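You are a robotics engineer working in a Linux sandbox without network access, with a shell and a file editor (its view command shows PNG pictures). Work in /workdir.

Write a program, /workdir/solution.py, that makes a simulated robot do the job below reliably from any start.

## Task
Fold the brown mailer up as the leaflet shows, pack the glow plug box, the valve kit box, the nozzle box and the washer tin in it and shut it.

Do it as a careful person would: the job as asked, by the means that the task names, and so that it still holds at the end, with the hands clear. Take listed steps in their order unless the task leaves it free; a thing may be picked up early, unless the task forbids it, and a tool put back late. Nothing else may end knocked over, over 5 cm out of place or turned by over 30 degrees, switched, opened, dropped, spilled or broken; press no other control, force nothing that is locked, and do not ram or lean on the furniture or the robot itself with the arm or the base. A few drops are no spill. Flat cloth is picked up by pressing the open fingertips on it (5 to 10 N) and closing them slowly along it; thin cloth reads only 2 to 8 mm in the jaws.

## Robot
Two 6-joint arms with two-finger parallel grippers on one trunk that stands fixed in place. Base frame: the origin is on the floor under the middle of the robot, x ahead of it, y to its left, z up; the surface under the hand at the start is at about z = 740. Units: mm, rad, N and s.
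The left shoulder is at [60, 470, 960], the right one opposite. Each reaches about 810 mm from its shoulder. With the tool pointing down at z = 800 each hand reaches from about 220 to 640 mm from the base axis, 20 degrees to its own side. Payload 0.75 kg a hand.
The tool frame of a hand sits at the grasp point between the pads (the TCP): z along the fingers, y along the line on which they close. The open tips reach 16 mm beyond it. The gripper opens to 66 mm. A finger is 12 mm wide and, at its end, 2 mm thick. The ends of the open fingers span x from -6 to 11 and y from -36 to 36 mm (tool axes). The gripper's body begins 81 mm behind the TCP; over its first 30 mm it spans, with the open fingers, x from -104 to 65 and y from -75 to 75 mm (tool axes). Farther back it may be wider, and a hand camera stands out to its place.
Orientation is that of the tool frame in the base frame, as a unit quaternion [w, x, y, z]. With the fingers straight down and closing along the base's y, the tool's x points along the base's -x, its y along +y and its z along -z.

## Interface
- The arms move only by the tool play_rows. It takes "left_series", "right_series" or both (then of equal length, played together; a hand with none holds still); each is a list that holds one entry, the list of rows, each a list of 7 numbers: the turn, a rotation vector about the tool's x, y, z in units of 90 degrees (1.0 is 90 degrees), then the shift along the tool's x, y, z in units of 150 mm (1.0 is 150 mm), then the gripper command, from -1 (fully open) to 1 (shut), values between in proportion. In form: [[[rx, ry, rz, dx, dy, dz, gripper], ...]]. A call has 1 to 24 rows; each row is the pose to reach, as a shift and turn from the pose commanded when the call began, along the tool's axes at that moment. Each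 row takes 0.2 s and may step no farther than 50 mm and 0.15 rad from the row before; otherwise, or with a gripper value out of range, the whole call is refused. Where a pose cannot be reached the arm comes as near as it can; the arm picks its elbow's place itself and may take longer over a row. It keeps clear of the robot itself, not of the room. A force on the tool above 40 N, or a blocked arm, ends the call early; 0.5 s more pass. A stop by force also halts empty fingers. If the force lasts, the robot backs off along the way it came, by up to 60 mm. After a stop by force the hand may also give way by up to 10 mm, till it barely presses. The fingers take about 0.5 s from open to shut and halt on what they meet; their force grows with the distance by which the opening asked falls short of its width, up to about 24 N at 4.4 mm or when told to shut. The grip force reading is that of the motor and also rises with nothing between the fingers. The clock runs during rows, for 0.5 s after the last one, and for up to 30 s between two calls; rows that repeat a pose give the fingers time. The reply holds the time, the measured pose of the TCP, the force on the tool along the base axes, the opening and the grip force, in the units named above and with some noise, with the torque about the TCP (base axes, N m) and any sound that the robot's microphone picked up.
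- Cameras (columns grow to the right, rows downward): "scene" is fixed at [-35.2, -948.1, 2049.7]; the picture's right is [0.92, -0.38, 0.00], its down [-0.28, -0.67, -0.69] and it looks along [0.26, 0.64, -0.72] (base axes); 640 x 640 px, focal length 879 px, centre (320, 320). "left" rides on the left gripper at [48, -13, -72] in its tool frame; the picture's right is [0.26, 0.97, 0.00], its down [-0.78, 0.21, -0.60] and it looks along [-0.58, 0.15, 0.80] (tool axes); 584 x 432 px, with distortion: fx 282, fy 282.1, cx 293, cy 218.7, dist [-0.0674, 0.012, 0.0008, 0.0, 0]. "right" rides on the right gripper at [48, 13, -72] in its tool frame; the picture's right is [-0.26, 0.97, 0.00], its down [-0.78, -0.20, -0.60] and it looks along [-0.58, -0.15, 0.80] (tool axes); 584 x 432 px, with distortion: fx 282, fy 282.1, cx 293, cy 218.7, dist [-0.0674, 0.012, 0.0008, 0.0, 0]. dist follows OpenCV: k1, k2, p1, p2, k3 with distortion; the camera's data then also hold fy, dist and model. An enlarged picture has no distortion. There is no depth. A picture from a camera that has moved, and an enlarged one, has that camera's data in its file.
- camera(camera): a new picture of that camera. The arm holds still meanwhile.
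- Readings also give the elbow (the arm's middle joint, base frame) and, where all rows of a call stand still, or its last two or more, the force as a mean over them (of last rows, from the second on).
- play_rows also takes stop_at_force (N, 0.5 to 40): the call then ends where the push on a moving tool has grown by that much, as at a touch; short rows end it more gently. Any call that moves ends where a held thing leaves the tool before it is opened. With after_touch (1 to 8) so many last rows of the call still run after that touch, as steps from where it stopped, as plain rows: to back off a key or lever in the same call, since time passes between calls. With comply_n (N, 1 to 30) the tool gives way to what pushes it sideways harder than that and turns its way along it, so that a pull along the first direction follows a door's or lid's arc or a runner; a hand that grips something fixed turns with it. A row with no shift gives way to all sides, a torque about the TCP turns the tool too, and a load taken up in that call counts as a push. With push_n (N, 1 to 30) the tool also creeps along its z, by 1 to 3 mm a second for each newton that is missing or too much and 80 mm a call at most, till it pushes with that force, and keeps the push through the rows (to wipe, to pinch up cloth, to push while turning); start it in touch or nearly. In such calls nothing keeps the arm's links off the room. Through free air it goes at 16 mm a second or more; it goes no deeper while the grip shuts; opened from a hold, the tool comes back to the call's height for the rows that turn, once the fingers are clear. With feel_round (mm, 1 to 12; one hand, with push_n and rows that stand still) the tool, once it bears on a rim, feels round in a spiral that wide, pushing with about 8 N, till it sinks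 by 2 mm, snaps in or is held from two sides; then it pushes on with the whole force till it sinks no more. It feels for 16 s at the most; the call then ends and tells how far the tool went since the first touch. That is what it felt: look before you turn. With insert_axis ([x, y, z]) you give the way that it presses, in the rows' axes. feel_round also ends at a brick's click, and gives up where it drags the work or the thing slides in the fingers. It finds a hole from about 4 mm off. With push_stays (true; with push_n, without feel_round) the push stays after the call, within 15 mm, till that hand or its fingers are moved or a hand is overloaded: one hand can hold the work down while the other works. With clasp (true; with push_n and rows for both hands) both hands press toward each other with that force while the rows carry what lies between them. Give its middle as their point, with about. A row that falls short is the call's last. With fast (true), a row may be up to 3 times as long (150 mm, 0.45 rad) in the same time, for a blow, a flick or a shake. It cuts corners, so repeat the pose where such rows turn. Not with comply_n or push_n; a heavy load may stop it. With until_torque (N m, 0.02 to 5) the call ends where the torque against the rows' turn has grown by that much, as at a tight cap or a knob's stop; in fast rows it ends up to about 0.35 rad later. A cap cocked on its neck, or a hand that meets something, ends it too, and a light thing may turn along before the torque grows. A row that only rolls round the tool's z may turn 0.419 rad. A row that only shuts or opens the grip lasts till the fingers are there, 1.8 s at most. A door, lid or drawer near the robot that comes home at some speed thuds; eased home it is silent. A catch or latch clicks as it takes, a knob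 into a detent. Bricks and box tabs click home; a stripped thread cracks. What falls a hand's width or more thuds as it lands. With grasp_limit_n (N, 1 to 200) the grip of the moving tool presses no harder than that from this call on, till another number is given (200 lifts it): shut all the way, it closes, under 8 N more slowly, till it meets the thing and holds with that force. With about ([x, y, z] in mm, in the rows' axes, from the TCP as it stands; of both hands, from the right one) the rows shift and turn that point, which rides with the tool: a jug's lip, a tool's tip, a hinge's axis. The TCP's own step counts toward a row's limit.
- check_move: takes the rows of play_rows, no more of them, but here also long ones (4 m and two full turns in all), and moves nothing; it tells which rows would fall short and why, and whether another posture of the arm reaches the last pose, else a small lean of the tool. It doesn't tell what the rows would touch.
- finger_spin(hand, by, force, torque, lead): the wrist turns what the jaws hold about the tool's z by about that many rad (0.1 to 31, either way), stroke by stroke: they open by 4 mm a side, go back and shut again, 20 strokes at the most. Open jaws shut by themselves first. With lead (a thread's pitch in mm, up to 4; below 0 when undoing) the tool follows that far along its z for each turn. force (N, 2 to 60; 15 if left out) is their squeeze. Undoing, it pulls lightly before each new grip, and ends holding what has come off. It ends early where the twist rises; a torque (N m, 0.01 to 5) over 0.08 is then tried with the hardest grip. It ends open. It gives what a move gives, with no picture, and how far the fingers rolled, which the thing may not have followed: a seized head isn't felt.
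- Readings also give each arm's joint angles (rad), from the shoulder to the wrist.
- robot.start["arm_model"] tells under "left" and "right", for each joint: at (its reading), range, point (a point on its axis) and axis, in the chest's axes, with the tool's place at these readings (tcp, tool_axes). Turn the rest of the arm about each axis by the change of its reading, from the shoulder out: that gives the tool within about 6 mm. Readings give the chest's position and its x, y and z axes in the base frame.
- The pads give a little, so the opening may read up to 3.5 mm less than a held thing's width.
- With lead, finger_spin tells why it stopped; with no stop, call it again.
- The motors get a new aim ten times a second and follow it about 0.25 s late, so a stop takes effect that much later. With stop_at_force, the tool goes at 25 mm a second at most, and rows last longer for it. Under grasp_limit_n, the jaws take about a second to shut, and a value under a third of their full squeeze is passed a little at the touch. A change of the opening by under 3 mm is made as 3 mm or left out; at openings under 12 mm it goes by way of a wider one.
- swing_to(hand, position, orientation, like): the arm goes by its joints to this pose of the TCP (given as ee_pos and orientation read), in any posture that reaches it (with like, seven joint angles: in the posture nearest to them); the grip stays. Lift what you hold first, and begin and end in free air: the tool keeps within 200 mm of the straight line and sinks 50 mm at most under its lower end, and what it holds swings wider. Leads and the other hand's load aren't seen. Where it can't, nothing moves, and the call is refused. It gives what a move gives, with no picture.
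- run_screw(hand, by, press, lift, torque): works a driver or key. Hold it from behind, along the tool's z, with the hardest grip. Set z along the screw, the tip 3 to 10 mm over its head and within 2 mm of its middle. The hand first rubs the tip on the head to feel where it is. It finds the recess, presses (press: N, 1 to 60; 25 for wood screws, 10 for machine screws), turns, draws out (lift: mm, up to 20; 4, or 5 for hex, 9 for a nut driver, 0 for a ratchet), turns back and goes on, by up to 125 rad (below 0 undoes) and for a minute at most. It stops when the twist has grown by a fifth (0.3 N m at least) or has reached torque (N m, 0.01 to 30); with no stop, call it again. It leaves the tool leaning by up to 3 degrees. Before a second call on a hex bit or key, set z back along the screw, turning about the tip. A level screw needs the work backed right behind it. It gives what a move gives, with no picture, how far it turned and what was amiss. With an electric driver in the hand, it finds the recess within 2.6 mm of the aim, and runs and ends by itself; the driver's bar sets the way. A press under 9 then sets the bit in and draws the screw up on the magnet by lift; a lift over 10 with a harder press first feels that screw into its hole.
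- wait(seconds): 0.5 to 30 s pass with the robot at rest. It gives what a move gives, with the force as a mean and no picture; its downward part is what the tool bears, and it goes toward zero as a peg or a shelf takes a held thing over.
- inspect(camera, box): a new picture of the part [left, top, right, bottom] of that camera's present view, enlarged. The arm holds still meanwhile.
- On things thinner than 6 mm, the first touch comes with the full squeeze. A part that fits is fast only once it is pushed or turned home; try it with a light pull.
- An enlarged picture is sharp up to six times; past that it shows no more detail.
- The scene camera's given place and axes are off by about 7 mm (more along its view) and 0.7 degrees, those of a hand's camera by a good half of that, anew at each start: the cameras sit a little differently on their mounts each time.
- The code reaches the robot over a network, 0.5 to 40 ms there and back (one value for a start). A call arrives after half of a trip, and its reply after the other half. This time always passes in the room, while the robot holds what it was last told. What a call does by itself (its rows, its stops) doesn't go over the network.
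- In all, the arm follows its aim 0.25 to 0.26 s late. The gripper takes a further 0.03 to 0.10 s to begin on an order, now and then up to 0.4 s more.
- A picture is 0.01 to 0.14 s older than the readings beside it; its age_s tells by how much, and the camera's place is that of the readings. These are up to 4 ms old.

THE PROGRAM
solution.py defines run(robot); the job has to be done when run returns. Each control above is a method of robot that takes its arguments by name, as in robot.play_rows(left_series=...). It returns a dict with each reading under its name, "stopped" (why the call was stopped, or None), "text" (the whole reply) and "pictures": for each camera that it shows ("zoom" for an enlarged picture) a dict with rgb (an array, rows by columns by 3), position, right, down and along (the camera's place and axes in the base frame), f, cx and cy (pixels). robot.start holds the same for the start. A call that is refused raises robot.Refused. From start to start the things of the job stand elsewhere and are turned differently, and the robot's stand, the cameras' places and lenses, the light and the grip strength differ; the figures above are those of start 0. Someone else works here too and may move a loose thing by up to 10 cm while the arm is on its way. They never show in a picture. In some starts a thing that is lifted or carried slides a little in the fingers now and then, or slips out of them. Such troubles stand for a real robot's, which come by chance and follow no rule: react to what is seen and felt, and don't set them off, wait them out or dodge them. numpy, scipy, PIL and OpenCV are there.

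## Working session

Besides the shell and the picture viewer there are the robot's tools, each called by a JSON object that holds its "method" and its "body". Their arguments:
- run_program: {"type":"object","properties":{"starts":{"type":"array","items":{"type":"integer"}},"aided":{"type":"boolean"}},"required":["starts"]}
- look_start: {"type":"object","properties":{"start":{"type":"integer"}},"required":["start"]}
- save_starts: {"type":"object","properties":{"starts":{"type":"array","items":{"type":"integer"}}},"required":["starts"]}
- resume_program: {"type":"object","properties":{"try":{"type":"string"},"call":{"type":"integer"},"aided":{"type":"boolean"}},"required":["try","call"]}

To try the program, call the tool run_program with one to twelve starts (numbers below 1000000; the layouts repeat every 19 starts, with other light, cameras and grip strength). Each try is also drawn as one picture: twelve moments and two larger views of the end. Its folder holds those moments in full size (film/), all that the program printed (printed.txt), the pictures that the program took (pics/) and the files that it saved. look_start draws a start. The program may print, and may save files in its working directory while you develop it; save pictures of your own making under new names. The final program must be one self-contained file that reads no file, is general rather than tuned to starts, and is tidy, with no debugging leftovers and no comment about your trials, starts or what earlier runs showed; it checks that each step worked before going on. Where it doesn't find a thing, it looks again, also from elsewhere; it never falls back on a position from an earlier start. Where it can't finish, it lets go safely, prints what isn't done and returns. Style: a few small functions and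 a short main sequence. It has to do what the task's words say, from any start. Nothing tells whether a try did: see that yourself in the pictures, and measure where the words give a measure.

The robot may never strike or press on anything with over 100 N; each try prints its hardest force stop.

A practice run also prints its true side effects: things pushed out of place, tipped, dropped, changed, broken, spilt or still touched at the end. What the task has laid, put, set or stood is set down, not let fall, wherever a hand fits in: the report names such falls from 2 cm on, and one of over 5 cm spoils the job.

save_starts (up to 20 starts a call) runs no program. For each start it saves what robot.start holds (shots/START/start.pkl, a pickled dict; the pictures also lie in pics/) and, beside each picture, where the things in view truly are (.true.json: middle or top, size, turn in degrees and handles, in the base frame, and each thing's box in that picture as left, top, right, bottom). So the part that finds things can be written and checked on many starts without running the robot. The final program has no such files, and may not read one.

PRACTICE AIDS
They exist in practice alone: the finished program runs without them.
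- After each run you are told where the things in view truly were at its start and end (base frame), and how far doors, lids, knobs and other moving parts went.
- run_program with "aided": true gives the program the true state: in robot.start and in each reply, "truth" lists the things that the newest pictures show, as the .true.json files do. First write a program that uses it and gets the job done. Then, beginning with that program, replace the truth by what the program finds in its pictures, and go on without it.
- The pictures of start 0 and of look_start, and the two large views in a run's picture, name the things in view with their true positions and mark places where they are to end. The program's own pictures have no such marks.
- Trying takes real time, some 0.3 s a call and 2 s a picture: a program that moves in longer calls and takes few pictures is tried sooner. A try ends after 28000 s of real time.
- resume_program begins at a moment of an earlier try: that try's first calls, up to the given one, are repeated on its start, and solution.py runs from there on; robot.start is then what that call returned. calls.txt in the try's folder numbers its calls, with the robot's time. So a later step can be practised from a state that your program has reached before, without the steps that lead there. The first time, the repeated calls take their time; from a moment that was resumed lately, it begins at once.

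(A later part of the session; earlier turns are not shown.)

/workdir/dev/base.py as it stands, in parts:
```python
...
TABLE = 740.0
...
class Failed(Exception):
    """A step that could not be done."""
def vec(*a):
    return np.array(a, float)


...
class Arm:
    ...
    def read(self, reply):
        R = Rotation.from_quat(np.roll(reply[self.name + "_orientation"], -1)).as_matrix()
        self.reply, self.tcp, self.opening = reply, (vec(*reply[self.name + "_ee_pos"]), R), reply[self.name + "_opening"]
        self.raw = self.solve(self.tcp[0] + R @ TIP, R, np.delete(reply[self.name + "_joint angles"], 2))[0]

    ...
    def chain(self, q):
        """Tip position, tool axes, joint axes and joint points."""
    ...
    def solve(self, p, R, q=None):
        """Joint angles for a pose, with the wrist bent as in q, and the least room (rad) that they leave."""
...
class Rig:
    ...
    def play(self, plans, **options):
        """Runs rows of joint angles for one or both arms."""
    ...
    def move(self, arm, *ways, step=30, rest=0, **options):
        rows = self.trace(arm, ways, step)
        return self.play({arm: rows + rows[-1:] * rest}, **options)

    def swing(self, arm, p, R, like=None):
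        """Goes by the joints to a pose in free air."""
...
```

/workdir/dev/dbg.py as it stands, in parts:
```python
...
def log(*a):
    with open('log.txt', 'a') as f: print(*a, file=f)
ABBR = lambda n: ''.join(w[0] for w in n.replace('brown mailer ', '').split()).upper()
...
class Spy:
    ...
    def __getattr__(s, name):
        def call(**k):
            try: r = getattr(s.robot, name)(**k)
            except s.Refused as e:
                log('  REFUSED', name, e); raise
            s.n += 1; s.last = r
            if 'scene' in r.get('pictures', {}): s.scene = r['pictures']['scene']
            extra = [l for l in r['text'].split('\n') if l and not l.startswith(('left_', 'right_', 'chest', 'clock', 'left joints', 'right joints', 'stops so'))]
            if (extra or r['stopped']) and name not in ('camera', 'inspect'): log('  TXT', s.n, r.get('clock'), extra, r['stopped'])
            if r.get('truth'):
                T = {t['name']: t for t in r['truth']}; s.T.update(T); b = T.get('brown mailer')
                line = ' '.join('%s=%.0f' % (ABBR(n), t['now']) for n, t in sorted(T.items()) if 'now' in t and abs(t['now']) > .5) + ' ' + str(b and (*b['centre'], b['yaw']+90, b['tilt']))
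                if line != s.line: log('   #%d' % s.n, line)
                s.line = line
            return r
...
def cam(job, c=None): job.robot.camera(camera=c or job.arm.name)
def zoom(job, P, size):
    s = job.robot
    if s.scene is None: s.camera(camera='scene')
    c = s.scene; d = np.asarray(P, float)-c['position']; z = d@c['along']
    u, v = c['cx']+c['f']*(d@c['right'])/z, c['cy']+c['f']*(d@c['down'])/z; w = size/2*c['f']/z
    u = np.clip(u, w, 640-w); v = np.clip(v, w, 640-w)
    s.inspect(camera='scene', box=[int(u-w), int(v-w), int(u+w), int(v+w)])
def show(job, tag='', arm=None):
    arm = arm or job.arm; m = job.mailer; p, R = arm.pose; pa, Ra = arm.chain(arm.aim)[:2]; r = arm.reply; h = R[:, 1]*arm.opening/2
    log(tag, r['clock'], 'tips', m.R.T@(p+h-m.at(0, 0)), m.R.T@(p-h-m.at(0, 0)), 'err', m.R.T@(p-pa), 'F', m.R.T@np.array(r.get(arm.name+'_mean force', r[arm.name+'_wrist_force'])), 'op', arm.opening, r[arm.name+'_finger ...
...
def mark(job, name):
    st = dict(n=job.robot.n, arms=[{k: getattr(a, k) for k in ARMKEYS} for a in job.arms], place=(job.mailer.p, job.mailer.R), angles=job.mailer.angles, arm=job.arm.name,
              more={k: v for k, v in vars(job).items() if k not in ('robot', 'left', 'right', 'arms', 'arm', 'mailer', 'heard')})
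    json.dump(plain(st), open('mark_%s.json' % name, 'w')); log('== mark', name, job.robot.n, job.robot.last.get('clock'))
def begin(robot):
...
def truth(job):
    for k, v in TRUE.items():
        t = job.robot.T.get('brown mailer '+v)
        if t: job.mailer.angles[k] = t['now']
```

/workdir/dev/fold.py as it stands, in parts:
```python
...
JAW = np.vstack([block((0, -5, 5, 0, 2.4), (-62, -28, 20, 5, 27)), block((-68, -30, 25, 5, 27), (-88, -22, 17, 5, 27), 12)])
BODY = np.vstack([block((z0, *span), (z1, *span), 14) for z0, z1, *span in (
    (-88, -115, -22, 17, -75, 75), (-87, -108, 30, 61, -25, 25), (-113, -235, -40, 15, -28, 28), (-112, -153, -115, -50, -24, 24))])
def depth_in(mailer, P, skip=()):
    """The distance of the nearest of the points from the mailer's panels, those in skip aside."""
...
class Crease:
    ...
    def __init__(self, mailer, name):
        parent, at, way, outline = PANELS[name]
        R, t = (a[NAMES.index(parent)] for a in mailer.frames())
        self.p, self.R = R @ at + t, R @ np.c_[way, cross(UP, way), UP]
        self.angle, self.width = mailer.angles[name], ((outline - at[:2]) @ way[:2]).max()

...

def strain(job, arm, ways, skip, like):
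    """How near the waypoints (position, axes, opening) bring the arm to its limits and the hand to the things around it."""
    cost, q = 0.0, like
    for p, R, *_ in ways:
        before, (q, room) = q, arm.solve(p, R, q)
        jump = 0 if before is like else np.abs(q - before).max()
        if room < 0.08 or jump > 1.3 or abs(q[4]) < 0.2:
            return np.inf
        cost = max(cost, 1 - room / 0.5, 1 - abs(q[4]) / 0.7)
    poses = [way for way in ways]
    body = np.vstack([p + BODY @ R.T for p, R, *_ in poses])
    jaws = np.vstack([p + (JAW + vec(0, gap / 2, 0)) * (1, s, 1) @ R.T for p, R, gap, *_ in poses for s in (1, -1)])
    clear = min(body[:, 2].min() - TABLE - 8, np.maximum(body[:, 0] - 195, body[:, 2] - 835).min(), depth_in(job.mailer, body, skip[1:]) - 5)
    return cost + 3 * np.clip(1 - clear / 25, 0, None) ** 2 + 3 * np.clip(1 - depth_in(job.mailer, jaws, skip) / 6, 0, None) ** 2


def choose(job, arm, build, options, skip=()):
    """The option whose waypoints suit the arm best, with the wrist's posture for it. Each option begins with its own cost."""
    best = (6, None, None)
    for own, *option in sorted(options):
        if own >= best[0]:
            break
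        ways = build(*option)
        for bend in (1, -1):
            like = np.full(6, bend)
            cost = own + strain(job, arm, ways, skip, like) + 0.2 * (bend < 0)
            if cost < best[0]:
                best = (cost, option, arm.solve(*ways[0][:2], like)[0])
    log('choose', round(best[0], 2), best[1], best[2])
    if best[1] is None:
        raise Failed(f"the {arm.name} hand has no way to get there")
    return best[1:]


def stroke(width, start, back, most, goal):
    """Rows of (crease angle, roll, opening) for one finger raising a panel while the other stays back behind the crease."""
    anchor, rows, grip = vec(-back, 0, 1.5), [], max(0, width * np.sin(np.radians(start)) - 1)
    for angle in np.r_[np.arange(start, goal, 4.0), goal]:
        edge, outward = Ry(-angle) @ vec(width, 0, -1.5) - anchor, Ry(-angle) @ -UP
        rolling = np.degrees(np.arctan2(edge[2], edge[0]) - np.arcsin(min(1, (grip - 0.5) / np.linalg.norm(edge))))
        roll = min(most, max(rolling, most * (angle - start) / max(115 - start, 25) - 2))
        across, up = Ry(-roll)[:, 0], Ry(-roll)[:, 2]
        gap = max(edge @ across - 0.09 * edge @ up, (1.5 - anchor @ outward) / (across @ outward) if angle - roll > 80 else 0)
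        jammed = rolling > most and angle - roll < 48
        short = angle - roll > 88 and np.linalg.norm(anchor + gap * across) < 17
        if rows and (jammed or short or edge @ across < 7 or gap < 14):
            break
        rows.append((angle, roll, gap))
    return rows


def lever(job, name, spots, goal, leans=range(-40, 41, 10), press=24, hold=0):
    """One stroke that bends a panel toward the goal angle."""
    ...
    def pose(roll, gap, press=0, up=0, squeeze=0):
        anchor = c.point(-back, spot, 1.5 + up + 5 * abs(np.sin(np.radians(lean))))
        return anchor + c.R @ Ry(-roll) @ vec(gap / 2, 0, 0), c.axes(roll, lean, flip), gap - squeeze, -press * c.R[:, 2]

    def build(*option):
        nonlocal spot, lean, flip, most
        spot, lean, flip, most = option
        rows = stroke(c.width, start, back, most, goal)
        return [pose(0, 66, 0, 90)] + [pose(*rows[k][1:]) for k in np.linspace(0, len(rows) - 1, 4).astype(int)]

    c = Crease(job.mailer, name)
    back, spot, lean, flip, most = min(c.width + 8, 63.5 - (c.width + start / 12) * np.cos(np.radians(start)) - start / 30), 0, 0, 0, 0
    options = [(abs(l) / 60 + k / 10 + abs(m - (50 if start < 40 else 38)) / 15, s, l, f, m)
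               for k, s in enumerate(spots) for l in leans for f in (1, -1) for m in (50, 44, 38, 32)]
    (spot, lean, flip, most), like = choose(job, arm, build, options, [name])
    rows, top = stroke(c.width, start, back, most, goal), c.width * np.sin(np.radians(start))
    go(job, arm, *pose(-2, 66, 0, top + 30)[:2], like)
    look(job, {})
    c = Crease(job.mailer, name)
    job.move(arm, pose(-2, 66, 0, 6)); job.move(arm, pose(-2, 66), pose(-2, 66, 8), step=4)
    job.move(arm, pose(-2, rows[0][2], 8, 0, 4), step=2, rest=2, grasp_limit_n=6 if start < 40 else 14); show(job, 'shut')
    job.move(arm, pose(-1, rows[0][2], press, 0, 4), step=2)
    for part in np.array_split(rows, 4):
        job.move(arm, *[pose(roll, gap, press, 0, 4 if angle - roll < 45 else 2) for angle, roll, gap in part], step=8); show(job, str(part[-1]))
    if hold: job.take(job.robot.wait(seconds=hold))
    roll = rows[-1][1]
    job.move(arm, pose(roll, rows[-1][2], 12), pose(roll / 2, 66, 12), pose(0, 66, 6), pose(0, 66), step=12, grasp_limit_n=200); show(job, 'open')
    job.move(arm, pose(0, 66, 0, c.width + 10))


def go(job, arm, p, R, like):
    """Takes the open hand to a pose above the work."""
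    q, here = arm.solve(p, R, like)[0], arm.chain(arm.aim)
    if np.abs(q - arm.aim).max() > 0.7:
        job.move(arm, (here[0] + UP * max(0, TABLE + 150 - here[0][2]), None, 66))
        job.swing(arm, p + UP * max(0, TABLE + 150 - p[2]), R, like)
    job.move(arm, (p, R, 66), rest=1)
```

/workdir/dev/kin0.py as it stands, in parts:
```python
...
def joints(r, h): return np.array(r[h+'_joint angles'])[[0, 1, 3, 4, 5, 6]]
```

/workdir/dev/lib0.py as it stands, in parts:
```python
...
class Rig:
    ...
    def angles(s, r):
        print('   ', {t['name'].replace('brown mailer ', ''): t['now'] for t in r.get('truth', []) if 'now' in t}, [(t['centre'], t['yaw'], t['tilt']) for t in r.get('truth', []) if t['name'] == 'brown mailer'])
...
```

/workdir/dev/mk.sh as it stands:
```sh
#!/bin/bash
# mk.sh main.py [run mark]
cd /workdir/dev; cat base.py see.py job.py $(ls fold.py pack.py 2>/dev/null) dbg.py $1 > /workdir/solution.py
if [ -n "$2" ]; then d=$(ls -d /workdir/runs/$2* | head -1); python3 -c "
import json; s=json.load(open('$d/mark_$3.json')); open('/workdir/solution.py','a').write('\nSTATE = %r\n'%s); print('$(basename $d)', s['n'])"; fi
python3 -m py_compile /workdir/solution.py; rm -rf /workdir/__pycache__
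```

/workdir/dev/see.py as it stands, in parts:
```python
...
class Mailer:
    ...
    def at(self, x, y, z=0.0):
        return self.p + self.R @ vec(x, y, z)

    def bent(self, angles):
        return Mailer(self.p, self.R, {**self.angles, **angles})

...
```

{"method": "resume_program", "body": {"try": "020_start0", "call": 19, "aided": true}}

```text
start 0: the program ran to its end; ended at 111 s after 67 calls; force stops 0; side effects: none; picture: runs/022_start0/film.png
truly, at the start (base frame, mm): brown mailer middle [368.0, 226.0, 741.0], turned -86.0 degrees; glow plug box middle [544.0, -130.0, 762.0], turned -83.0 degrees; brown mailer inside top [372.0, 227.0, 743.0], turned -86.0 degrees; valve kit box middle [478.0, -105.0, 761.0], turned -83.0 degrees; nozzle box middle [362.0, -106.0, 762.0], turned -89.0 degrees; washer tin middle [418.0, -182.0, 761.0], turned -86.0 degrees; spares board middle [452.0, -137.0, 746.0], turned -86.0 degrees; blue cloth middle [396.0, -345.0, 758.0], its own corners [[513.0, -305.0, 751.0], [476.0, -386.0, 741.0], [299.0, -335.0, 741.0], [396.0, -254.0, 748.0]], 26% lying open; brown mailer right front ear middle [294.0, 108.0, 741.0], turned to -0.0 degrees (shut 90.0, open 0.0); brown mailer right outer wall middle [376.0, 104.0, 741.0], turned to -0.0 degrees (shut 90.0, open 0.0); brown mailer right wall top middle [378.0, 72.0, 741.0], turned to 0.0 degrees (shut 90.0, open 0.0); brown mailer front wall middle [285.0, 221.0, 741.0], turned to 0.0 degrees (shut 90.0, open 0.0); brown mailer right inner wall middle [380.0, 40.0, 741.0], turned to 0.0 degrees (shut 90.0, open 0.0); brown mailer right back ear middle [456.0, 118.0, 741.0], turned to 0.0 degrees (shut 90.0, open 0.0); brown mailer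 back wall middle [451.0, 232.0, 741.0], turned to -0.0 degrees (shut 90.0, open 0.0); brown mailer left front ear middle [279.0, 335.0, 741.0], turned to -0.0 degrees (shut 90.0, open 0.0)
truly, at the end (base frame, mm): brown mailer middle [374.0, 220.0, 742.0], turned -86.0 degrees; glow plug box middle [544.0, -130.0, 762.0], turned -83.0 degrees; brown mailer inside top [378.0, 221.0, 743.0], turned -86.0 degrees; valve kit box middle [478.0, -105.0, 761.0], turned -83.0 degrees; nozzle box middle [362.0, -106.0, 762.0], turned -89.0 degrees; washer tin middle [418.0, -182.0, 761.0], turned -86.0 degrees; brown mailer left lid wing middle [533.0, 313.0, 763.0], turned to 91.8 degrees (shut 90.0, open 0.0); brown mailer lid middle [538.0, 232.0, 741.0], turned to 0.0 degrees (shut 90.0, open 0.0); brown mailer tuck flap middle [615.0, 237.0, 742.0], turned to 0.1 degrees (shut 90.0, open 0.0); brown mailer left back ear middle [447.0, 339.0, 742.0], turned to 0.1 degrees (shut 90.0, open 0.0); brown mailer back wall middle [457.0, 226.0, 742.0], turned to -0.0 degrees (shut 90.0, open 0.0); brown mailer right lid wing middle [546.0, 129.0, 742.0], turned to 0.2 degrees (shut 90.0, open 0.0); brown mailer left outer wall middle [365.0, 342.0, 742.0], turned to 0.0 degrees (shut 90.0, open 0.0); brown mailer left wall top middle [363.0, 375.0, 742.0], turned to 0.0 degrees (shut 90.0, open 0.0); brown mailer right back ear middle [463.0, 113.0, 742.0], turned to 0.0 degrees (shut 90.0, open 0.0); brown mailer left inner wall middle [361.0, 406.0, 742.0], turned to 0.0 degrees (shut 90.0, open 0.0)
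truly, parts that move: brown mailer right front ear turns from 90 (shut) to 0 (open) degrees: -0 at the start, -0 to -0 on the way, -0 at the end; brown mailer right outer wall turns from 90 (shut) to 0 (open) degrees: -0 at the start, -0 to -0 on the way, 0 at the end; brown mailer right wall top turns from 90 (shut) to 0 (open) degrees: 0 at the start, 0 to 0 on the way, 0 at the end; brown mailer front wall turns from 90 (shut) to 0 (open) degrees: 0 at the start, 0 to 0 on the way, 0 at the end; brown mailer right inner wall turns from 90 (shut) to 0 (open) degrees: 0 at the start, 0 to 0 on the way, 0 at the end; brown mailer right back ear turns from 90 (shut) to 0 (open) degrees: 0 at the start, 0 to 0 on the way, 0 at the end; brown mailer back wall turns from 90 (shut) to 0 (open) degrees: -0 at the start, -0 to -0 on the way, -0 at the end; brown mailer left front ear turns from 90 (shut) to 0 (open) degrees: -0 at the start, -0 to -0 on the way, -0 at the end
```

```bash
cd /workdir/dev; cat > lg.sh <<'E'
#!/bin/bash
d=$(ls -d /workdir/runs/${1:-}* | tail -1); sed -E 's/ +/ /g; s/\[ /[/g; s/\.0([ ,)])/\1/g; s/\. / /g' $d/log.txt | cut -c1-${2:-150}
E
chmod +x lg.sh; ./lg.sh
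```

```text
choose 1.02 [0, -10, 1, 44] [0.3 0.5 1.6 -0.1 0.9 -2.7]
 #20 (368, 226, 741, 4, 0)
look 0.86 61 [-0.4 1.4 -0.9] 0.2 {}
 #25 (368, 226, 742, 4, 0)
 #26 (367, 227, 742, 4, 0)
shut 34.1 tips [175.1 69.3 3.9] [174.6 132.2 1.7] err [-0.3 0.4 -0 ] F [-4 1.7 7 ] op 62.9 4.3
 #27 LLW=1 (367, 227, 742, 4, 0)
 #28 LLW=11 (367, 227, 742, 4, 0)
[12 7.2 63.2] 36.7 tips [175.6 69 3.8] [174.9 130.9 11 ] err [0.2 -0 -0.5] F [-5.4 2.9 20.3] op 62.3 6.0
 #29 LLW=28 (367, 227, 742, 4, 0)
[28 20 61.9] 38.5 tips [175.5 68.8 4.1] [174.8 125.8 24.6] err [0.1 -0.4 -0.2] F [-6.4 3.9 21.5] op 60.6 6.1
 #30 LLW=44 (367, 227, 742, 4, 0)
[44 33 59.9] 40.3 tips [175.4 68.2 4.7] [174.6 117.6 35.8] err [-0.1 -0.8 -0 ] F [-4.9 3.1 20.3] op 58.3 6.2
 #31 LLW=57 (367, 227, 742, 4, 0)
[56 43 58.] 41.9 tips [174.9 67.6 4.8] [174.1 109.3 42.2] err [-0.5 -1.3 -0.2] F [-4.9 2.9 20.8] op 56 5.7
 #32 LLW=25 (368, 227, 742, 4, 0)
open 44.4 tips [175.9 69.2 4.6] [175.5 134.7 4.7] err [0.6 0.4 0.7] F [8.4 -3.3 -4.2] op 65.5 0.0
choose 1.04 [0, -10, 1, 44] [0.3 0.5 1.6 -0.1 0.9 -2.7]
look 0.91 78 [-0.7 0.9 0.1] -0.1 {}
 #39 LLW=26 (369, 227, 742, 4, 0)
shut 50.5 tips [175 68.1 4.4] [174.8 124 2.6] err [-0.2 -0 0.6] F [-7 3.8 8.9] op 55.9 3.3
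 #40 LLW=27 (370, 227, 742, 4, 0)
 #41 LLW=38 (370, 227, 742, 4, 0)
[37.4 7.7 57.6] 52.5 tips [175.2 67.9 4.1] [174.5 121.8 10.9] err [-0.2 -0.2 -0.3] F [-3.6 1.9 19.3] op 54.3 0.0
 #42 LLW=54 (370, 227, 742, 4, 0)
[53.4 19.6 54.8] 53.8 tips [175.4 67.5 4.4] [174.8 116.2 21.1] err [-0 -0.4 -0.4] F [-5.4 4.4 20.5] op 51.5 0.2
 #43 LLW=70 (370, 227, 742, 4, 0)
[69.4 31.7 51.1] 55.1 tips [175.1 67 4.8] [174.8 107.7 29 ] err [-0.1 -0.9 -0.5] F [-6.5 5.1 21.3] op 47.3 0.9
 #44 LLW=86 (370, 227, 742, 4, 0)
[81.4 41 48 ] 56.3 tips [174.8 66.5 5 ] [174.7 98.9 32 ] err [-0.3 -1.9 -1.2] F [-5.7 4.5 19.8] op 42.2 0.1
 #45 LLW=40 (370, 227, 742, 3, 0)
open 58.8 tips [175.9 67.5 5 ] [175.7 133.2 5 ] err [0.7 0.9 1 ] F [6.3 -3 -3.5] op 65.7 0.0
choose 0.78 [0, 0, 1, 38] [0.3 0.6 1.4 0 1.1 -2.8]
look 0.92 112 [3.2 -0.8 1.9] -0.2 {}
 #52 LLW=40 (371, 227, 742, 4, 0)
shut 64.7 tips [175.9 65.3 2.7] [175.6 118.2 0.7] err [0.7 2.6 -0.4] F [-4.1 2.8 6.2] op 53 0.1
 #53 LLW=41 (371, 227, 742, 4, 0)
 #54 LLW=59 (371, 227, 742, 4, 0)
[60.5 11.5 52 ] 67.1 tips [176.1 65.1 2.7] [175.4 113.3 12.2] err [0.6 3.2 -0.8] F [-6.8 5.4 19 ] op 49.2 0.0
 #55 LLW=84 (371, 227, 742, 4, 0)
[84.5 26.1 43.4] 68.8 tips [176 64.8 2.9] [175.6 101.2 20.2] err [0.7 3 -1.1] F [-5.9 4.2 19.8] op 40.3 0.0
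 #56 LLW=105 (371, 227, 742, 4, 0)
[104.5 37.7 34.4] 70.4 tips [175.7 64.6 3.1] [175.6 88.5 21.1] err [0.6 2.4 -1.6] F [-8.1 5.6 18.6] op 30 0.1
 #57 LLW=127 (371, 227, 742, 4, 0)
[124.5 38 18.5] 71.9 tips [175.7 64.9 3 ] [175.7 76.8 12.2] err [0.6 3.1 -1.2] F [-8.8 6.8 19.6] op 15 0.1
 #58 LLW=64 (371, 224, 741, 4, 0)
open 74.4 tips [174.5 61.4 3.3] [174.3 127.3 3.5] err [-0.7 0.8 0.3] F [5.8 -2.8 -4.3] op 65.9 0.0
 #59 LLW=64 (371, 224, 742, 4, 0)
choose 0.81 [0, -10, 1, 38] [0.4 0.5 1.6 -0.1 0.9 -2.7]
look 0.93 154 [-0 -0.5 -0.7] -0.2 {}
 #65 LLW=64 (371, 226, 742, 4, 0)
shut 80.6 tips [173.7 48.8 3.3] [173.3 100.9 1.5] err [-1.6 2.3 -0.5] F [-7.6 4.2 6.7] op 52.1 0.0
 #66 LLW=66 (371, 226, 742, 4, 0)
 #67 LLW=85 (371, 225, 742, 4, 0)
[84.5 13 50.2] 84.8 tips [174.1 47.7 3.1] [173.5 93.4 13.4] err [-1.3 1.5 -1.4] F [-6.6 5 19.9] op 46.9 0.1
 #68 LLW=107 (371, 225, 742, 4, 0)
[108.5 31.1 41.2] 86.5 tips [174.1 47 3.5] [173.8 81.5 24 ] err [-1.1 2 -0.9] F [-9.8 6.3 22.8] op 40.1 0.1
 #69 LLW=137 (371, 225, 742, 4, 0)
[132.5 38 28.2] 88.7 tips [173.2 46.6 3.8] [173.2 65.8 18.8] err [-1.8 0.5 -1.4] F [-8.5 6.6 21.5] op 24.3 0.1
 #70 LLW=159 (371, 225, 742, 4, 0)
[152.5 38 19.2] 90.9 tips [173.6 46.8 3.6] [173.6 57.9 12.3] err [-1.5 0.2 -1.9] F [-6.4 6.1 21 ] op 14.1 0.1
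 #71 LLW=84 (372, 222, 742, 4, 0)
open 93.5 tips [174.9 44.5 3.7] [174.5 110.2 4 ] err [-0.4 -0.2 -0.1] F [7.5 -4.1 -4 ] op 65.7 0.0
choose 1.01 [0, -10, 1, 38] [0.4 0.5 1.5 -0.1 0.9 -2.7]
look 0.87 117 [0.8 -0.5 0.7] 0.2 {}
 #78 LLW=88 (373, 224, 742, 4, 0)
shut 99.4 tips [173.2 29.8 2.4] [173.3 84.1 0.7] err [-1.8 1.4 -1.4] F [-8.2 4.6 7.5] op 54.3 2.1
 #79 LLW=89 (373, 224, 742, 4, 0)
 #80 LLW=106 (373, 224, 742, 4, 0)
[104.3 22.8 56.6] 103.2 tips [173.3 29 2.1] [173 78.6 22.5] err [-1.9 0.7 -2.6] F [-6.6 6 20.4] op 53.6 0.2
 #81 LLW=132 (373, 224, 742, 4, 0)
[128.3 38 43.8] 104.9 tips [172.9 28.7 2.7] [172.9 60.3 26.8] err [-2.2 0.3 -2.7] F [-8 6.9 19.7] op 39.7 0.0
 #82 LLW=152 (373, 224, 742, 4, 0)
[148.3 38 31.1] 106.5 tips [173 28.5 2.8] [173 49.9 19.3] err [-2.1 -0 -2.5] F [-8.7 6 20.5] op 27 0.3
 #83 LLW=171 (373, 224, 742, 4, 0)
[168.3 38 14.7] 108 tips [172.8 28.9 2.6] [172.7 37.2 9 ] err [-2.3 0.2 -2.7] F [-9 6 21.] op 10.4 0.0
 #84 LLW=92 (374, 220, 742, 4, 0)
open 110.5 tips [173.9 26.5 2.9] [173.9 92.4 3.1] err [-1.2 -0.6 -0.9] F [4.6 -3.7 -5 ] op 65.9 0.0
== mark one 86 None
```

```bash
cd /workdir/dev; python3 - <<'E'
f=open('fold.py').read()
i=f.index('def strain('); j=f.index('def choose(')
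f=f[:i]+'''def strain(arm, ways, like):
    """How near the waypoints bring the arm to the limits of its joints."""
    cost, q = 0.2 * (like[4] < 0), like
    for p, R, *_ in ways:
        before, (q, room) = q, arm.solve(p, R, q)
        if room < 0.08 or abs(q[4]) < 0.2 or before is not like and np.abs(q - before).max() > 1.3:
            return np.inf
        cost = max(cost, 1 - room / 0.5, 1 - abs(q[4]) / 0.7)
    return cost


def crowding(ways, mailers, touched):
    """How near the hand comes to the table, the robot's stand and the panels that it is not meant to touch."""
    clear = np.inf
    for (p, R, gap, *_), mailer in zip(ways, mailers):
        body = p + BODY @ R.T
        jaws = np.vstack([p + (JAW + vec(0, gap / 2, 0)) * (1, s, 1) @ R.T for s in (1, -1)])
        clear = min(clear, (body[:, 2].min() - TABLE - 6) / 20, np.maximum(body[:, 0] - 195, body[:, 2] - 835).min() / 20,
                    depth_in(mailer, body) / 15, depth_in(mailer, jaws, touched) / 4)
    return 3 * max(0, 1 - clear) ** 2


'''+f[j:]
i=f.index('def choose('); j=f.index('def stroke(')
f=f[:i]+'''def choose(arm, build, options, touched=()):
    """The option that suits the arm best, with the joint angles it begins at. Each option begins with its own cost."""
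    best = (8, None, None)
    for own, *option in sorted(options):
        if own >= best[0]:
            break
        ways, mailers = build(*option)
        cost, bend = min((own + strain(arm, ways, np.full(6, bend)), bend) for bend in (1, -1))
        if cost < best[0] and (cost := cost + crowding(ways, mailers, touched)) < best[0]:
            best = (cost, option, arm.solve(*ways[0][:2], np.full(6, bend))[0])
    log('choose', round(best[0], 2), best[1])
    if best[1] is None:
        raise Failed(f"the {arm.name} hand has no way to get there")
    return best[1:]


'''+f[j:]
f=f.replace('''        return [pose(0, 66, 0, 90)] + [pose(*rows[k][1:]) for k in np.linspace(0, len(rows) - 1, 4).astype(int)]''','''        rows = [rows[k] for k in np.linspace(0, len(rows) - 1, 4).astype(int)]
        return ([pose(0, 66, 0, 90)] + [pose(*row[1:]) for row in rows],
                [job.mailer] + [job.mailer.bent({name: row[0]}) for row in rows])''')
f=f.replace("choose(job, arm, build, options, [name])","choose(arm, build, options, [name, name + ' earL', name + ' earR'])")
f=f.replace("angle - roll < 48","angle - roll < 33")
f=f.replace("    for part in np.array_split(rows, 4):\n","    for part in np.array_split(rows, 2):\n")
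f=f.replace("; show(job, 'shut')","").replace("; show(job, 'open')","").replace("show(job, str(part[-1]))","log(part[-1], arm.opening, arm.reply[arm.name+'_finger_force'])")
f=f.replace("((outline - at[:2]) @ way[:2]).max()","((outline - at[:2]) @ way[:2]).max() - 1.5 * (name == 'back')")
open('fold.py','w').write(f)
d=open('dbg.py').read()
d=d.replace("""                if line != s.line: log('   #%d' % s.n, line)
                s.line = line""","""                new = {ABBR(n): t['now'] for n, t in s.T.items() if 'now' in t}; old = s.line or {}
                if b: new.update(x=b['centre'][0], y=b['centre'][1], z=b['centre'][2], yaw=b['yaw']+90, tilt=b['tilt'])
                ch = {k: v for k, v in new.items() if abs(v - old.get(k, 0)) > 2.5}
                if ch: log('   #%d' % s.n, ' '.join('%s=%.0f' % kv for kv in ch.items()))
                s.line = {**old, **ch}""")
open('dbg.py','w').write(d)
E
cat > m3.py <<'E'
def crease(job, name, spots, goal, enough, **k):
    for n in range(5):
        lever(job, name, spots, goal, **k)
        job.mailer.angles[name] = (26, 55, 80, 90, 95)[n]; cam(job); truth(job)
        if job.mailer.angles[name] > enough: break
def run(robot):
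    job = begin(robot)
    crease(job, 'wingR', [0], 171, 89, hold=3)
    crease(job, 'flap', [0, 30, -30], 171, 92, hold=3); mark(job, 'two')
    crease(job, 'back', [91, -91], 165, 84, hold=3); zoom(job, job.mailer.at(0, 0, 40), 450); mark(job, 'three')
    crease(job, 'front', [30, -30, 60, -60], 165, 84, hold=3); zoom(job, job.mailer.at(0, 0, 40), 450); mark(job, 'four')
E
./mk.sh m3.py 022 one; time python3 fake.py 0; grep -E 'choose' /tmp/fk/log.txt | cut -c1-60
```

```text
022_start0 86
0 FAILED File "/workdir/solution.py", line 630, in lever
    go(job, arm, *pose(-2, 66, 0, top + 30)[:2], like)
    ~~^^^^^^^^^^^^^^^^^^^^^^^^^^^^^^^^^^^^^^^^^^^^^^^^
  File "/workdir/solution.py", line 649, in go
    job.swing(arm, p + UP * max(0, TABLE + 150 - p[2]), R, like)
    ~~~~~~~~~^^^^^^^^^^^^^^^^^^^^^^^^^^^^^^^^^^^^^^^^^^^^^^^^^^^
  File "/workdir/solution.py", line 182, in swing
    raise Failed(f"the {arm.name} hand cannot reach {np.round(p)}")
Failed: the left hand cannot reach [600. 262. 890.]
choose 0.78 [0, 10, 1, 50]
choose 1.53 [0, 10, 1, 38]
choose 1.03 [0, 10, 1, 32]
choose 3.04 [0, 0, 1, 38]
choose 0.88 [30, 0, -1, 50]
real	0m2.661s
user	0m2.510s
sys	0m0.146s
```

```bash
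cd /workdir/dev; python3 - <<'E'
f=open('fold.py').read()
i=f.index('def go(')
f=f[:i]+'''def go(job, arm, q):
    """Takes the hand to joint angles above the work, by the lowest clear way."""
    def path(a, b, step):
        n = int(np.abs(b - a).sum() / step) + 1
        return [a + (b - a) * k / n for k in range(1, n + 1)]

    def crowded(lift):
        raised = [arm.aim - lift, q - lift]
        ways = [(*arm.chain(a)[:2], arm.gap) for a in path(arm.aim, raised[0], 0.15) + path(*raised, 0.25) + path(raised[1], q, 0.15)[:-1]]
        return crowding(ways, [job.mailer] * len(ways), (), 25) + lift[1]

    lift = min((vec(0, a, -a * b, 0, 0, 0) for a, b in ((0, 0), (0.12, 0), (0.25, 0), (0.4, 0), (0.3, 0.5), (0.55, 0.5))), key=crowded)
    rows = lambda a, b: [(x, arm.gap, np.zeros(3)) for x in path(a, b, 0.07)]
    if np.abs(q - arm.aim).sum() < 1.2:
        job.play({arm: rows(arm.aim, arm.aim - lift) + rows(arm.aim - lift, q - lift) + rows(q - lift, q) + rows(q, q)})
        return
    if lift.any():
        job.play({arm: rows(arm.aim, arm.aim - lift)})
    job.swing(arm, *arm.chain(q - lift)[:2], q)
    job.play({arm: rows(arm.aim, q) + rows(q, q)})
'''
f=f.replace("def crowding(ways, mailers, touched):","def crowding(ways, mailers, touched, berth=4):").replace("depth_in(mailer, jaws, touched) / 4)","depth_in(mailer, jaws, touched) / berth,\n                    (jaws[:, 2].min() - TABLE) / berth if berth > 4 else 1)")
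f=f.replace("go(job, arm, *pose(-2, 66, 0, top + 30)[:2], like)","go(job, arm, arm.solve(*pose(-2, 66, 0, top + 30)[:2], like)[0])").replace("pose(0, 66, 0, 90)] +","pose(0, 66, 0, 70)] +")
open('fold.py','w').write(f)
E
./mk.sh m3.py 022 one; time python3 fake.py 0; grep -E 'choose' /tmp/fk/log.txt | cut -c1-60
```

```text
022_start0 86
0 FAILED File "/workdir/solution.py", line 753, in run
    crease(job, 'flap', [0, 30, -30], 171, 92, hold=3); mark(job, 'two')
    ~~~~~~^^^^^^^^^^^^^^^^^^^^^^^^^^^^^^^^^^^^^^^^^^^^
  File "/workdir/solution.py", line 747, in crease
    lever(job, name, spots, goal, **k)
    ~~~~~^^^^^^^^^^^^^^^^^^^^^^^^^^^^^
  File "/workdir/solution.py", line 638, in lever
    job.move(arm, *[pose(roll, gap, press, 0, 4 if angle - roll < 45 else 2) for angle, roll, gap in part], step=8); log(part[-1], arm.opening, arm.reply[arm.name+'_finger_force'])
                                                                                                                         ~~~~^^^^
IndexError: index -1 is out of bounds for axis 0 with size 0
choose 0.78 [0, 10, 1, 50]
choose 1.53 [0, 10, 1, 38]
choose 1.03 [0, 10, 1, 32]
choose 3.04 [0, 0, 1, 38]
choose 0.88 [30, 0, -1, 50]
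choose 1.33 [30, 0, -1, 44]
choose 0.63 [30, 0, -1, 38]
choose 0.46 [0, 0, -1, 38]
choose 0.39 [0, 0, 1, 38]
real	0m5.039s
user	0m5.065s
sys	0m0.136s
```

```bash
cd /workdir/dev; python3 - <<'E'
f=open('fold.py').read()
f=f.replace("max(rolling, most * (angle - start) / max(115 - start, 25) - 2))","max(rolling, angle - max(start, 84), most * (angle - start) / max(115 - start, 25) - 2))")
f=f.replace("short = angle - roll > 88 and","short = angle - roll > 88 and roll == most and")
open('fold.py','w').write(f)
E
./mk.sh m3.py 022 one; time python3 fake.py 0; grep -E 'choose|^\[' /tmp/fk/log.txt | cut -c1-40 | paste - - -
```

```text
022_start0 86
0 FAILED File "/workdir/solution.py", line 167, in play
    reply = self.take(self.robot.play_rows(**series, **options))
                      ~~~~~~~~~~~~~~~~~~~~^^^^^^^^^^^^^^^^^^^^^
  File "/workdir/solution.py", line 677, in call
    try: r = getattr(s.robot, name)(**k)
             ~~~~~~~~~~~~~~~~~~~~~~^^^^^
  File "/workdir/dev/fake.py", line 33, in play_rows
    assert np.linalg.norm(p-pp)<50 and Rot.from_matrix(RR.T@R).magnitude()<.15,('step',p-pp,Rot.from_matrix(RR.T@R).magnitude())
           ^^^^^^^^^^^^^^^^^^^^^^^^^^^^^^^^^^^^^^^^^^^^^^^^^^^^^^^^^^^^^^^^^^^
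AssertionError: ('step', array([ -3.5,   1.6, -50.2]), 0.08827352695881732)
choose 0.78 [0, 10, 1, 50]	[28.2 20.1 61.9] 57.89803394708574 0.1	[60.2 46.6 57.2] 53.16597038999017 0.1
choose 1.53 [0, 10, 1, 38]	[74.  34.6 49.9] 45.85383701979036 0.1	[122.   38.   14.7] 12.720559613441988 0
choose 1.03 [0, 10, 1, 32]	[99.  21.5 36.7] 34.72303802314817 0.1	[143.   32.   19.9] 17.893862509960364 0
choose 3.04 [0, 0, 1, 38]	[120.   38.   46.2] 44.19828677913906 0.	[164.   38.   17.4] 15.445563743160946 0
choose 0.88 [30, 0, -1, 50]	[28.1 20.7 62. ] 57.99349649127807 0.1	[60.1 47.9 57.6] 53.62315269808909 0.1
choose 1.33 [30, 0, -1, 44]	[74.  35.7 50.3] 46.28425468089109 0.1	[126.   44.   14.4] 12.394083964974731 0
choose 0.63 [30, 0, -1, 38]	[99.  25.9 39.2] 37.15001911226524 0.1	[143.   38.   18.7] 16.69164254734319 0.
choose 0.46 [0, 0, -1, 38]	[120.   38.   46.1] 44.05367264769166 0.	[164.   38.   17.4] 15.356819146569006 0
choose 0.42 [0, 0, -1, 38]		
real	0m4.535s
user	0m4.567s
sys	0m0.132s
```

```bash
cd /workdir/dev; python3 - <<'E'
f=open('fold.py').read()
f=f.replace("n = int(np.abs(b - a).sum() / step) + 1","n = int(np.abs(b - a) @ vec(18, 18, 13, 8, 8, 8) / step) + 1").replace("raised[0], 0.15)","raised[0], 2)").replace("path(*raised, 0.25)","path(*raised, 2.5)").replace("q, 0.15)[:-1]","q, 2)[:-1]").replace("path(a, b, 0.07)","path(a, b, 1)")
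open('fold.py','w').write(f)
E
./mk.sh m3.py 022 one; time python3 fake.py 0; grep -E 'choose|^\[' /tmp/fk/log.txt | cut -c1-40 | paste - - - | tail -n +9
```

```text
022_start0 86
ok 0 185 calls 35 pics 335 s
choose 0.42 [0, 0, -1, 38]	[126.   38.   48.8] 46.784551517540685 0	[166.   38.   18.3] 16.32323877901337 0.
choose 1.28 [91, -30, -1, 50]	[28.  22.8 62.3] 58.31994105212443 0.1	[56.  48.6 59.8] 55.771257836788635 0.1
choose 3.47 [91, -40, -1, 38]	[70.  36.1 52.7] 48.7365285847216 0.1	[114.   38.   17.8] 15.758929814654648 0
choose 2.69 [91, -40, -1, 32]	[87.  15.2 40.3] 38.34023635813563 0.1	[119.   32.   24.1] 22.097550719300617 0
choose 3.57 [91, -40, 1, 32]	[120.  32.  44.] 41.96075262037241 0.1	[160.   32.   21.8] 19.757499940471224 0
choose 3.57 [-30, 40, -1, 50]	[28.  23.5 62.4] 58.429710124140854 0.1	[56.  49.9 60.3] 56.271306733872834 0.1
choose 3.95 [30, 0, -1, 50]	[74.  40.6 52.6] 48.63257809395945 0.1	[126.   50.   15.5] 13.481837424072882 0
choose 3.79 [30, 0, -1, 38]	[95.  23.3 38.9] 36.86609877504218 0.1	[139.   38.   17.6] 15.598127934187193 0
choose 5.36 [30, 40, 1, 32]	[116.   32.   46.1] 44.12915218598033 0.	[156.   32.   24.5] 22.49283518931018 0.
real	0m29.726s
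user	0m29.766s
sys	0m0.136s
```

```bash
cd /workdir/dev; sed -i "/crease(job, 'front'/d" m3.py; ./mk.sh m3.py 022 one
```

```text
022_start0 86
```

{"method": "resume_program", "body": {"try": "022_start0", "call": 86, "aided": true}}

```text
start 0: the program ran to its end; ended at 343 s after 152 calls; force stops 0; side effects: none; picture: runs/023_start0/film.png
truly, at the start (base frame, mm): brown mailer middle [368.0, 226.0, 741.0], turned -86.0 degrees; glow plug box middle [544.0, -130.0, 762.0], turned -83.0 degrees; brown mailer inside top [372.0, 227.0, 743.0], turned -86.0 degrees; valve kit box middle [478.0, -105.0, 761.0], turned -83.0 degrees; nozzle box middle [362.0, -106.0, 762.0], turned -89.0 degrees; washer tin middle [418.0, -182.0, 761.0], turned -86.0 degrees; spares board middle [452.0, -137.0, 746.0], turned -86.0 degrees; blue cloth middle [396.0, -345.0, 758.0], its own corners [[513.0, -305.0, 751.0], [476.0, -386.0, 741.0], [299.0, -335.0, 741.0], [396.0, -254.0, 748.0]], 26% lying open; brown mailer right front ear middle [294.0, 108.0, 741.0], turned to -0.0 degrees (shut 90.0, open 0.0); brown mailer right outer wall middle [376.0, 104.0, 741.0], turned to -0.0 degrees (shut 90.0, open 0.0); brown mailer right wall top middle [378.0, 72.0, 741.0], turned to 0.0 degrees (shut 90.0, open 0.0); brown mailer front wall middle [285.0, 221.0, 741.0], turned to 0.0 degrees (shut 90.0, open 0.0); brown mailer right inner wall middle [380.0, 40.0, 741.0], turned to 0.0 degrees (shut 90.0, open 0.0); brown mailer right back ear middle [456.0, 118.0, 741.0], turned to 0.0 degrees (shut 90.0, open 0.0); brown mailer back wall middle [451.0, 232.0, 741.0], turned to -0.0 degrees (shut 90.0, open 0.0); brown mailer left front ear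 middle [279.0, 335.0, 741.0], turned to -0.0 degrees (shut 90.0, open 0.0)
truly, at the end (base frame, mm): brown mailer middle [362.0, 224.0, 741.0], turned -85.0 degrees; glow plug box middle [544.0, -130.0, 762.0], turned -83.0 degrees; brown mailer inside top [366.0, 224.0, 743.0], turned -85.0 degrees; valve kit box middle [478.0, -105.0, 761.0], turned -83.0 degrees; nozzle box middle [362.0, -106.0, 762.0], turned -89.0 degrees; washer tin middle [418.0, -182.0, 761.0], turned -86.0 degrees; brown mailer left back ear middle [433.0, 344.0, 742.0], turned to 0.1 degrees (shut 90.0, open 0.0); brown mailer left lid wing middle [519.0, 320.0, 763.0], turned to 91.6 degrees (shut 90.0, open 0.0); brown mailer left outer wall middle [351.0, 346.0, 742.0], turned to 0.0 degrees (shut 90.0, open 0.0); brown mailer left wall top middle [348.0, 378.0, 742.0], turned to 0.0 degrees (shut 90.0, open 0.0); brown mailer back wall middle [445.0, 231.0, 741.0], turned to -0.0 degrees (shut 90.0, open 0.0); brown mailer left inner wall middle [346.0, 410.0, 742.0], turned to 0.0 degrees (shut 90.0, open 0.0); brown mailer lid middle [526.0, 238.0, 741.0], turned to 0.0 degrees (shut 90.0, open 0.0); brown mailer tuck flap middle [577.0, 243.0, 767.0], turned to 92.1 degrees (shut 90.0, open 0.0); brown mailer left front ear middle [271.0, 330.0, 742.0], turned to 0.0 degrees (shut 90.0, open 0.0); brown mailer right lid wing middle [533.0, 157.0, 763.0], turned to 91.4 degrees (shut 90.0, open 0.0)
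truly, parts that move: brown mailer right front ear turns from 90 (shut) to 0 (open) degrees: -0 at the start, -0 to -0 on the way, -0 at the end; brown mailer right outer wall turns from 90 (shut) to 0 (open) degrees: -0 at the start, -0 to 0.1 on the way, 0.1 at the end; brown mailer right wall top turns from 90 (shut) to 0 (open) degrees: 0 at the start, 0 to 0 on the way, 0 at the end; brown mailer front wall turns from 90 (shut) to 0 (open) degrees: 0 at the start, 0 to 0 on the way, 0 at the end; brown mailer right inner wall turns from 90 (shut) to 0 (open) degrees: 0 at the start, 0 to 0 on the way, -0 at the end; brown mailer right back ear turns from 90 (shut) to 0 (open) degrees: 0 at the start, 0 to 0.1 on the way, 0.1 at the end; brown mailer back wall turns from 90 (shut) to 0 (open) degrees: -0 at the start, -0 to -0 on the way, -0 at the end; brown mailer left front ear turns from 90 (shut) to 0 (open) degrees: -0 at the start, -0 to -0 on the way, 0 at the end
```

```bash
cd /workdir/dev; ./lg.sh '' 70 | paste -sd'|' | sed 's/|choose/\nchoose/g; s/| #[0-9]*/;/g'
```

```text
choose 0.78 [0, 10, 1, 50]; LLW=92 x=374 y=220 z=742 yaw=4|look 0.73 44 [4.2 -0.1 -0.3] -0.5 {}; RLW=27 y=224|[28.2 20.1 61.9] 59.1 4.3; RLW=57 x=371|[60.2 46.6 57.2] 54 3.1; RLW=29
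choose 1.56 [0, 10, 1, 38]|look 0.87 52 [-4.9 1.2 0.3] 0.5 {}; RLW=32; RLW=81|[77.2 33.6 48.3] 42.6 0.1; RLW=125|[125.2 38 14.3] 11.6 0.1; RLW=71 y=227
choose 1.22 [0, 10, 1, 32]|look 0.75 56 [-0.7 0.7 -1.1] 0.8 {}; x=368; RLW=75; RLW=120|[110.9 27 41.7] 38.8 0.0; RLW=159|[154.9 32 21.8] 19 0.0; RLW=92
choose 0.83 [30, 0, -1, 50]|look 0.97 60 [-2.4 2.3 -1 ] 0 {}; TF=28|[28.2 20.8 62 ] 60 5.8; TF=17|[60.2 48 57.6] 52.4 0.1; y=231
choose 0.82 [30, 0, -1, 50]|look 0.92 59 [-1.8 2.4 0.3] -0.5 {}; TF=46|[44.9 21.2 57.5] 56.2 6.7; TF=76|[76.9 47.9 51.7] 49 5.8; x=365; TF=41
choose 0.67 [30, 0, -1, 38]|look 0.8 55 [-2.5 -0.7 0 ] 0.4 {}; TF=45; TF=81|[81.4 24.2 44.7] 42.9 0.0; TF=129|[125.4 38 17.7] 14.1 0.2; TF=126 x=362; TF=70 y=228
choose 0.47 [0, 0, -1, 38]|look 0.85 53 [-0.1 -1.7 -0.9] -0.1 {}; x=365; TF=118|[114.5 35.6 42.4] 38.6 0.0; TF=160|[158.5 38 18 ] 15 0.1; TF=92 x=362|== mark two 174 None
choose 1.37 [91, -30, 1, 44]|look 0.83 50 [0.7 -2.4 -0 ] 0.6 {}|[24 19.2 62.6] 57.4 0.0|[48 41.2 60.6] 55.5 0.0
choose 1.38 [91, -30, 1, 44]|look 0.73 44 [0.1 -0.3 0.1] -0 {}|[24 19.2 62.6] 59.1 0.2|[48 41.2 60.6] 57.8 0.1
choose 1.38 [91, -30, 1, 44]|look 0.85 51 [0.2 -0.5 -0.2] 0.1 {}|[24 19.2 62.6] 58.5 0.0|[48 41.2 60.6] 56.8 0.0
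choose 1.38 [91, -30, 1, 44]|look 0.83 50 [0.3 -0.6 0.4] -0.1 {}|[24 19.2 62.6] 58.3 0.1|[48 41.2 60.6] 57.2 0.1; y=225
choose 1.39 [91, -30, 1, 44]|look 0.87 52 [-0.6 -1.4 -0.2] -0.1 {}|[24 19.2 62.6] 58 0.0|[48 41.2 60.6] 56.8 0.0|== mark three 238 None
```

```bash
cd /workdir/dev; python3 - <<'E'
f=open('fold.py').read()
f=f.replace("""    job.move(arm, pose(-2, 66, 0, 6)); job.move(arm, pose(-2, 66), pose(-2, 66, 8), step=4)
    job.move(arm, pose(-2, rows[0][2], 8, 0, 4), step=2, rest=2, grasp_limit_n=6 if start < 40 else 14)
""","""    job.move(arm, pose(-3.3, 66, 0, 6)); job.move(arm, pose(-3.3, 66, 0, 0.7), pose(-3.3, 66, 4, 0.7), step=4, rest=1); dbg(job, 'down')
    job.move(arm, pose(-3.3, rows[0][2], 4, 0.7, 5), step=2, rest=2, grasp_limit_n=8 if start < 40 else 14); dbg(job, 'shut')
""").replace("job.move(arm, pose(-1, rows[0][2], press, 0, 4), step=2)","job.move(arm, pose(-2, rows[0][2], press, 0, 5), step=2)")
open('fold.py','w').write(f)
E
cat >> dbg.py <<'E'
DEBUG = []
def dbg(job, tag):
    if tag in DEBUG: show(job, tag); cam(job)
E
cat > m3.py <<'E'
def run(robot):
    job = begin(robot); DEBUG[:] = ['down', 'shut']
    lever(job, 'back', [91], 165, leans=[-30]); cam(job); truth(job)
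    lever(job, 'back', [-91], 165, leans=[20]); cam(job); truth(job)
E
./mk.sh m3.py 023 two; python3 fake.py 0
```

```text
023_start0 174
ok 0 22 calls 8 pics 32 s
```

{"method": "resume_program", "body": {"try": "023_start0", "call": 174, "aided": true}}

```text
start 0: the program ran to its end; ended at 283 s after 30 calls; force stops 0; side effects: none; picture: runs/024_start0/film.png
truly, at the start (base frame, mm): brown mailer middle [368.0, 226.0, 741.0], turned -86.0 degrees; glow plug box middle [544.0, -130.0, 762.0], turned -83.0 degrees; brown mailer inside top [372.0, 227.0, 743.0], turned -86.0 degrees; valve kit box middle [478.0, -105.0, 761.0], turned -83.0 degrees; nozzle box middle [362.0, -106.0, 762.0], turned -89.0 degrees; washer tin middle [418.0, -182.0, 761.0], turned -86.0 degrees; spares board middle [452.0, -137.0, 746.0], turned -86.0 degrees; blue cloth middle [396.0, -345.0, 758.0], its own corners [[513.0, -305.0, 751.0], [476.0, -386.0, 741.0], [299.0, -335.0, 741.0], [396.0, -254.0, 748.0]], 26% lying open; brown mailer right front ear middle [294.0, 108.0, 741.0], turned to -0.0 degrees (shut 90.0, open 0.0); brown mailer right outer wall middle [376.0, 104.0, 741.0], turned to -0.0 degrees (shut 90.0, open 0.0); brown mailer right wall top middle [378.0, 72.0, 741.0], turned to 0.0 degrees (shut 90.0, open 0.0); brown mailer front wall middle [285.0, 221.0, 741.0], turned to 0.0 degrees (shut 90.0, open 0.0); brown mailer right inner wall middle [380.0, 40.0, 741.0], turned to 0.0 degrees (shut 90.0, open 0.0); brown mailer right back ear middle [456.0, 118.0, 741.0], turned to 0.0 degrees (shut 90.0, open 0.0); brown mailer back wall middle [451.0, 232.0, 741.0], turned to -0.0 degrees (shut 90.0, open 0.0); brown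 mailer left front ear middle [279.0, 335.0, 741.0], turned to -0.0 degrees (shut 90.0, open 0.0)
truly, at the end (base frame, mm): brown mailer middle [360.0, 230.0, 742.0], turned -86.0 degrees; glow plug box middle [544.0, -130.0, 762.0], turned -83.0 degrees; brown mailer inside top [364.0, 230.0, 743.0], turned -86.0 degrees; valve kit box middle [478.0, -105.0, 761.0], turned -83.0 degrees; nozzle box middle [362.0, -106.0, 762.0], turned -89.0 degrees; washer tin middle [418.0, -182.0, 761.0], turned -86.0 degrees; brown mailer right back ear middle [450.0, 123.0, 742.0], turned to 0.1 degrees (shut 90.0, open 0.0); brown mailer right lid wing middle [531.0, 161.0, 763.0], turned to 91.2 degrees (shut 90.0, open 0.0); brown mailer right outer wall middle [369.0, 108.0, 742.0], turned to 0.0 degrees (shut 90.0, open 0.0); brown mailer back wall middle [443.0, 236.0, 742.0], turned to -0.0 degrees (shut 90.0, open 0.0); brown mailer right wall top middle [372.0, 75.0, 742.0], turned to 0.0 degrees (shut 90.0, open 0.0); brown mailer right inner wall middle [374.0, 44.0, 742.0], turned to -0.0 degrees (shut 90.0, open 0.0); brown mailer lid middle [524.0, 242.0, 742.0], turned to -0.0 degrees (shut 90.0, open 0.0); brown mailer tuck flap middle [575.0, 246.0, 767.0], turned to 92.1 degrees (shut 90.0, open 0.0); brown mailer right front ear middle [287.0, 110.0, 742.0], turned to 0.1 degrees (shut 90.0, open 0.0); brown mailer left lid wing middle [519.0, 323.0, 763.0], turned to 91.6 degrees (shut 90.0, open 0.0)
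truly, parts that move: brown mailer right front ear turns from 90 (shut) to 0 (open) degrees: -0 at the start, -0 to 0.1 on the way, 0.1 at the end; brown mailer right outer wall turns from 90 (shut) to 0 (open) degrees: -0 at the start, -0 to 7.8 on the way, 0 at the end; brown mailer right wall top turns from 90 (shut) to 0 (open) degrees: 0 at the start, 0 to 0 on the way, 0 at the end; brown mailer front wall turns from 90 (shut) to 0 (open) degrees: 0 at the start, 0 to 0 on the way, 0 at the end; brown mailer right inner wall turns from 90 (shut) to 0 (open) degrees: 0 at the start, 0 to 0 on the way, -0 at the end; brown mailer right back ear turns from 90 (shut) to 0 (open) degrees: 0 at the start, 0 to 0.1 on the way, 0.1 at the end; brown mailer back wall turns from 90 (shut) to 0 (open) degrees: -0 at the start, -0 to -0 on the way, -0 at the end; brown mailer left front ear turns from 90 (shut) to 0 (open) degrees: -0 at the start, -0 to -0 on the way, 0 at the end
```

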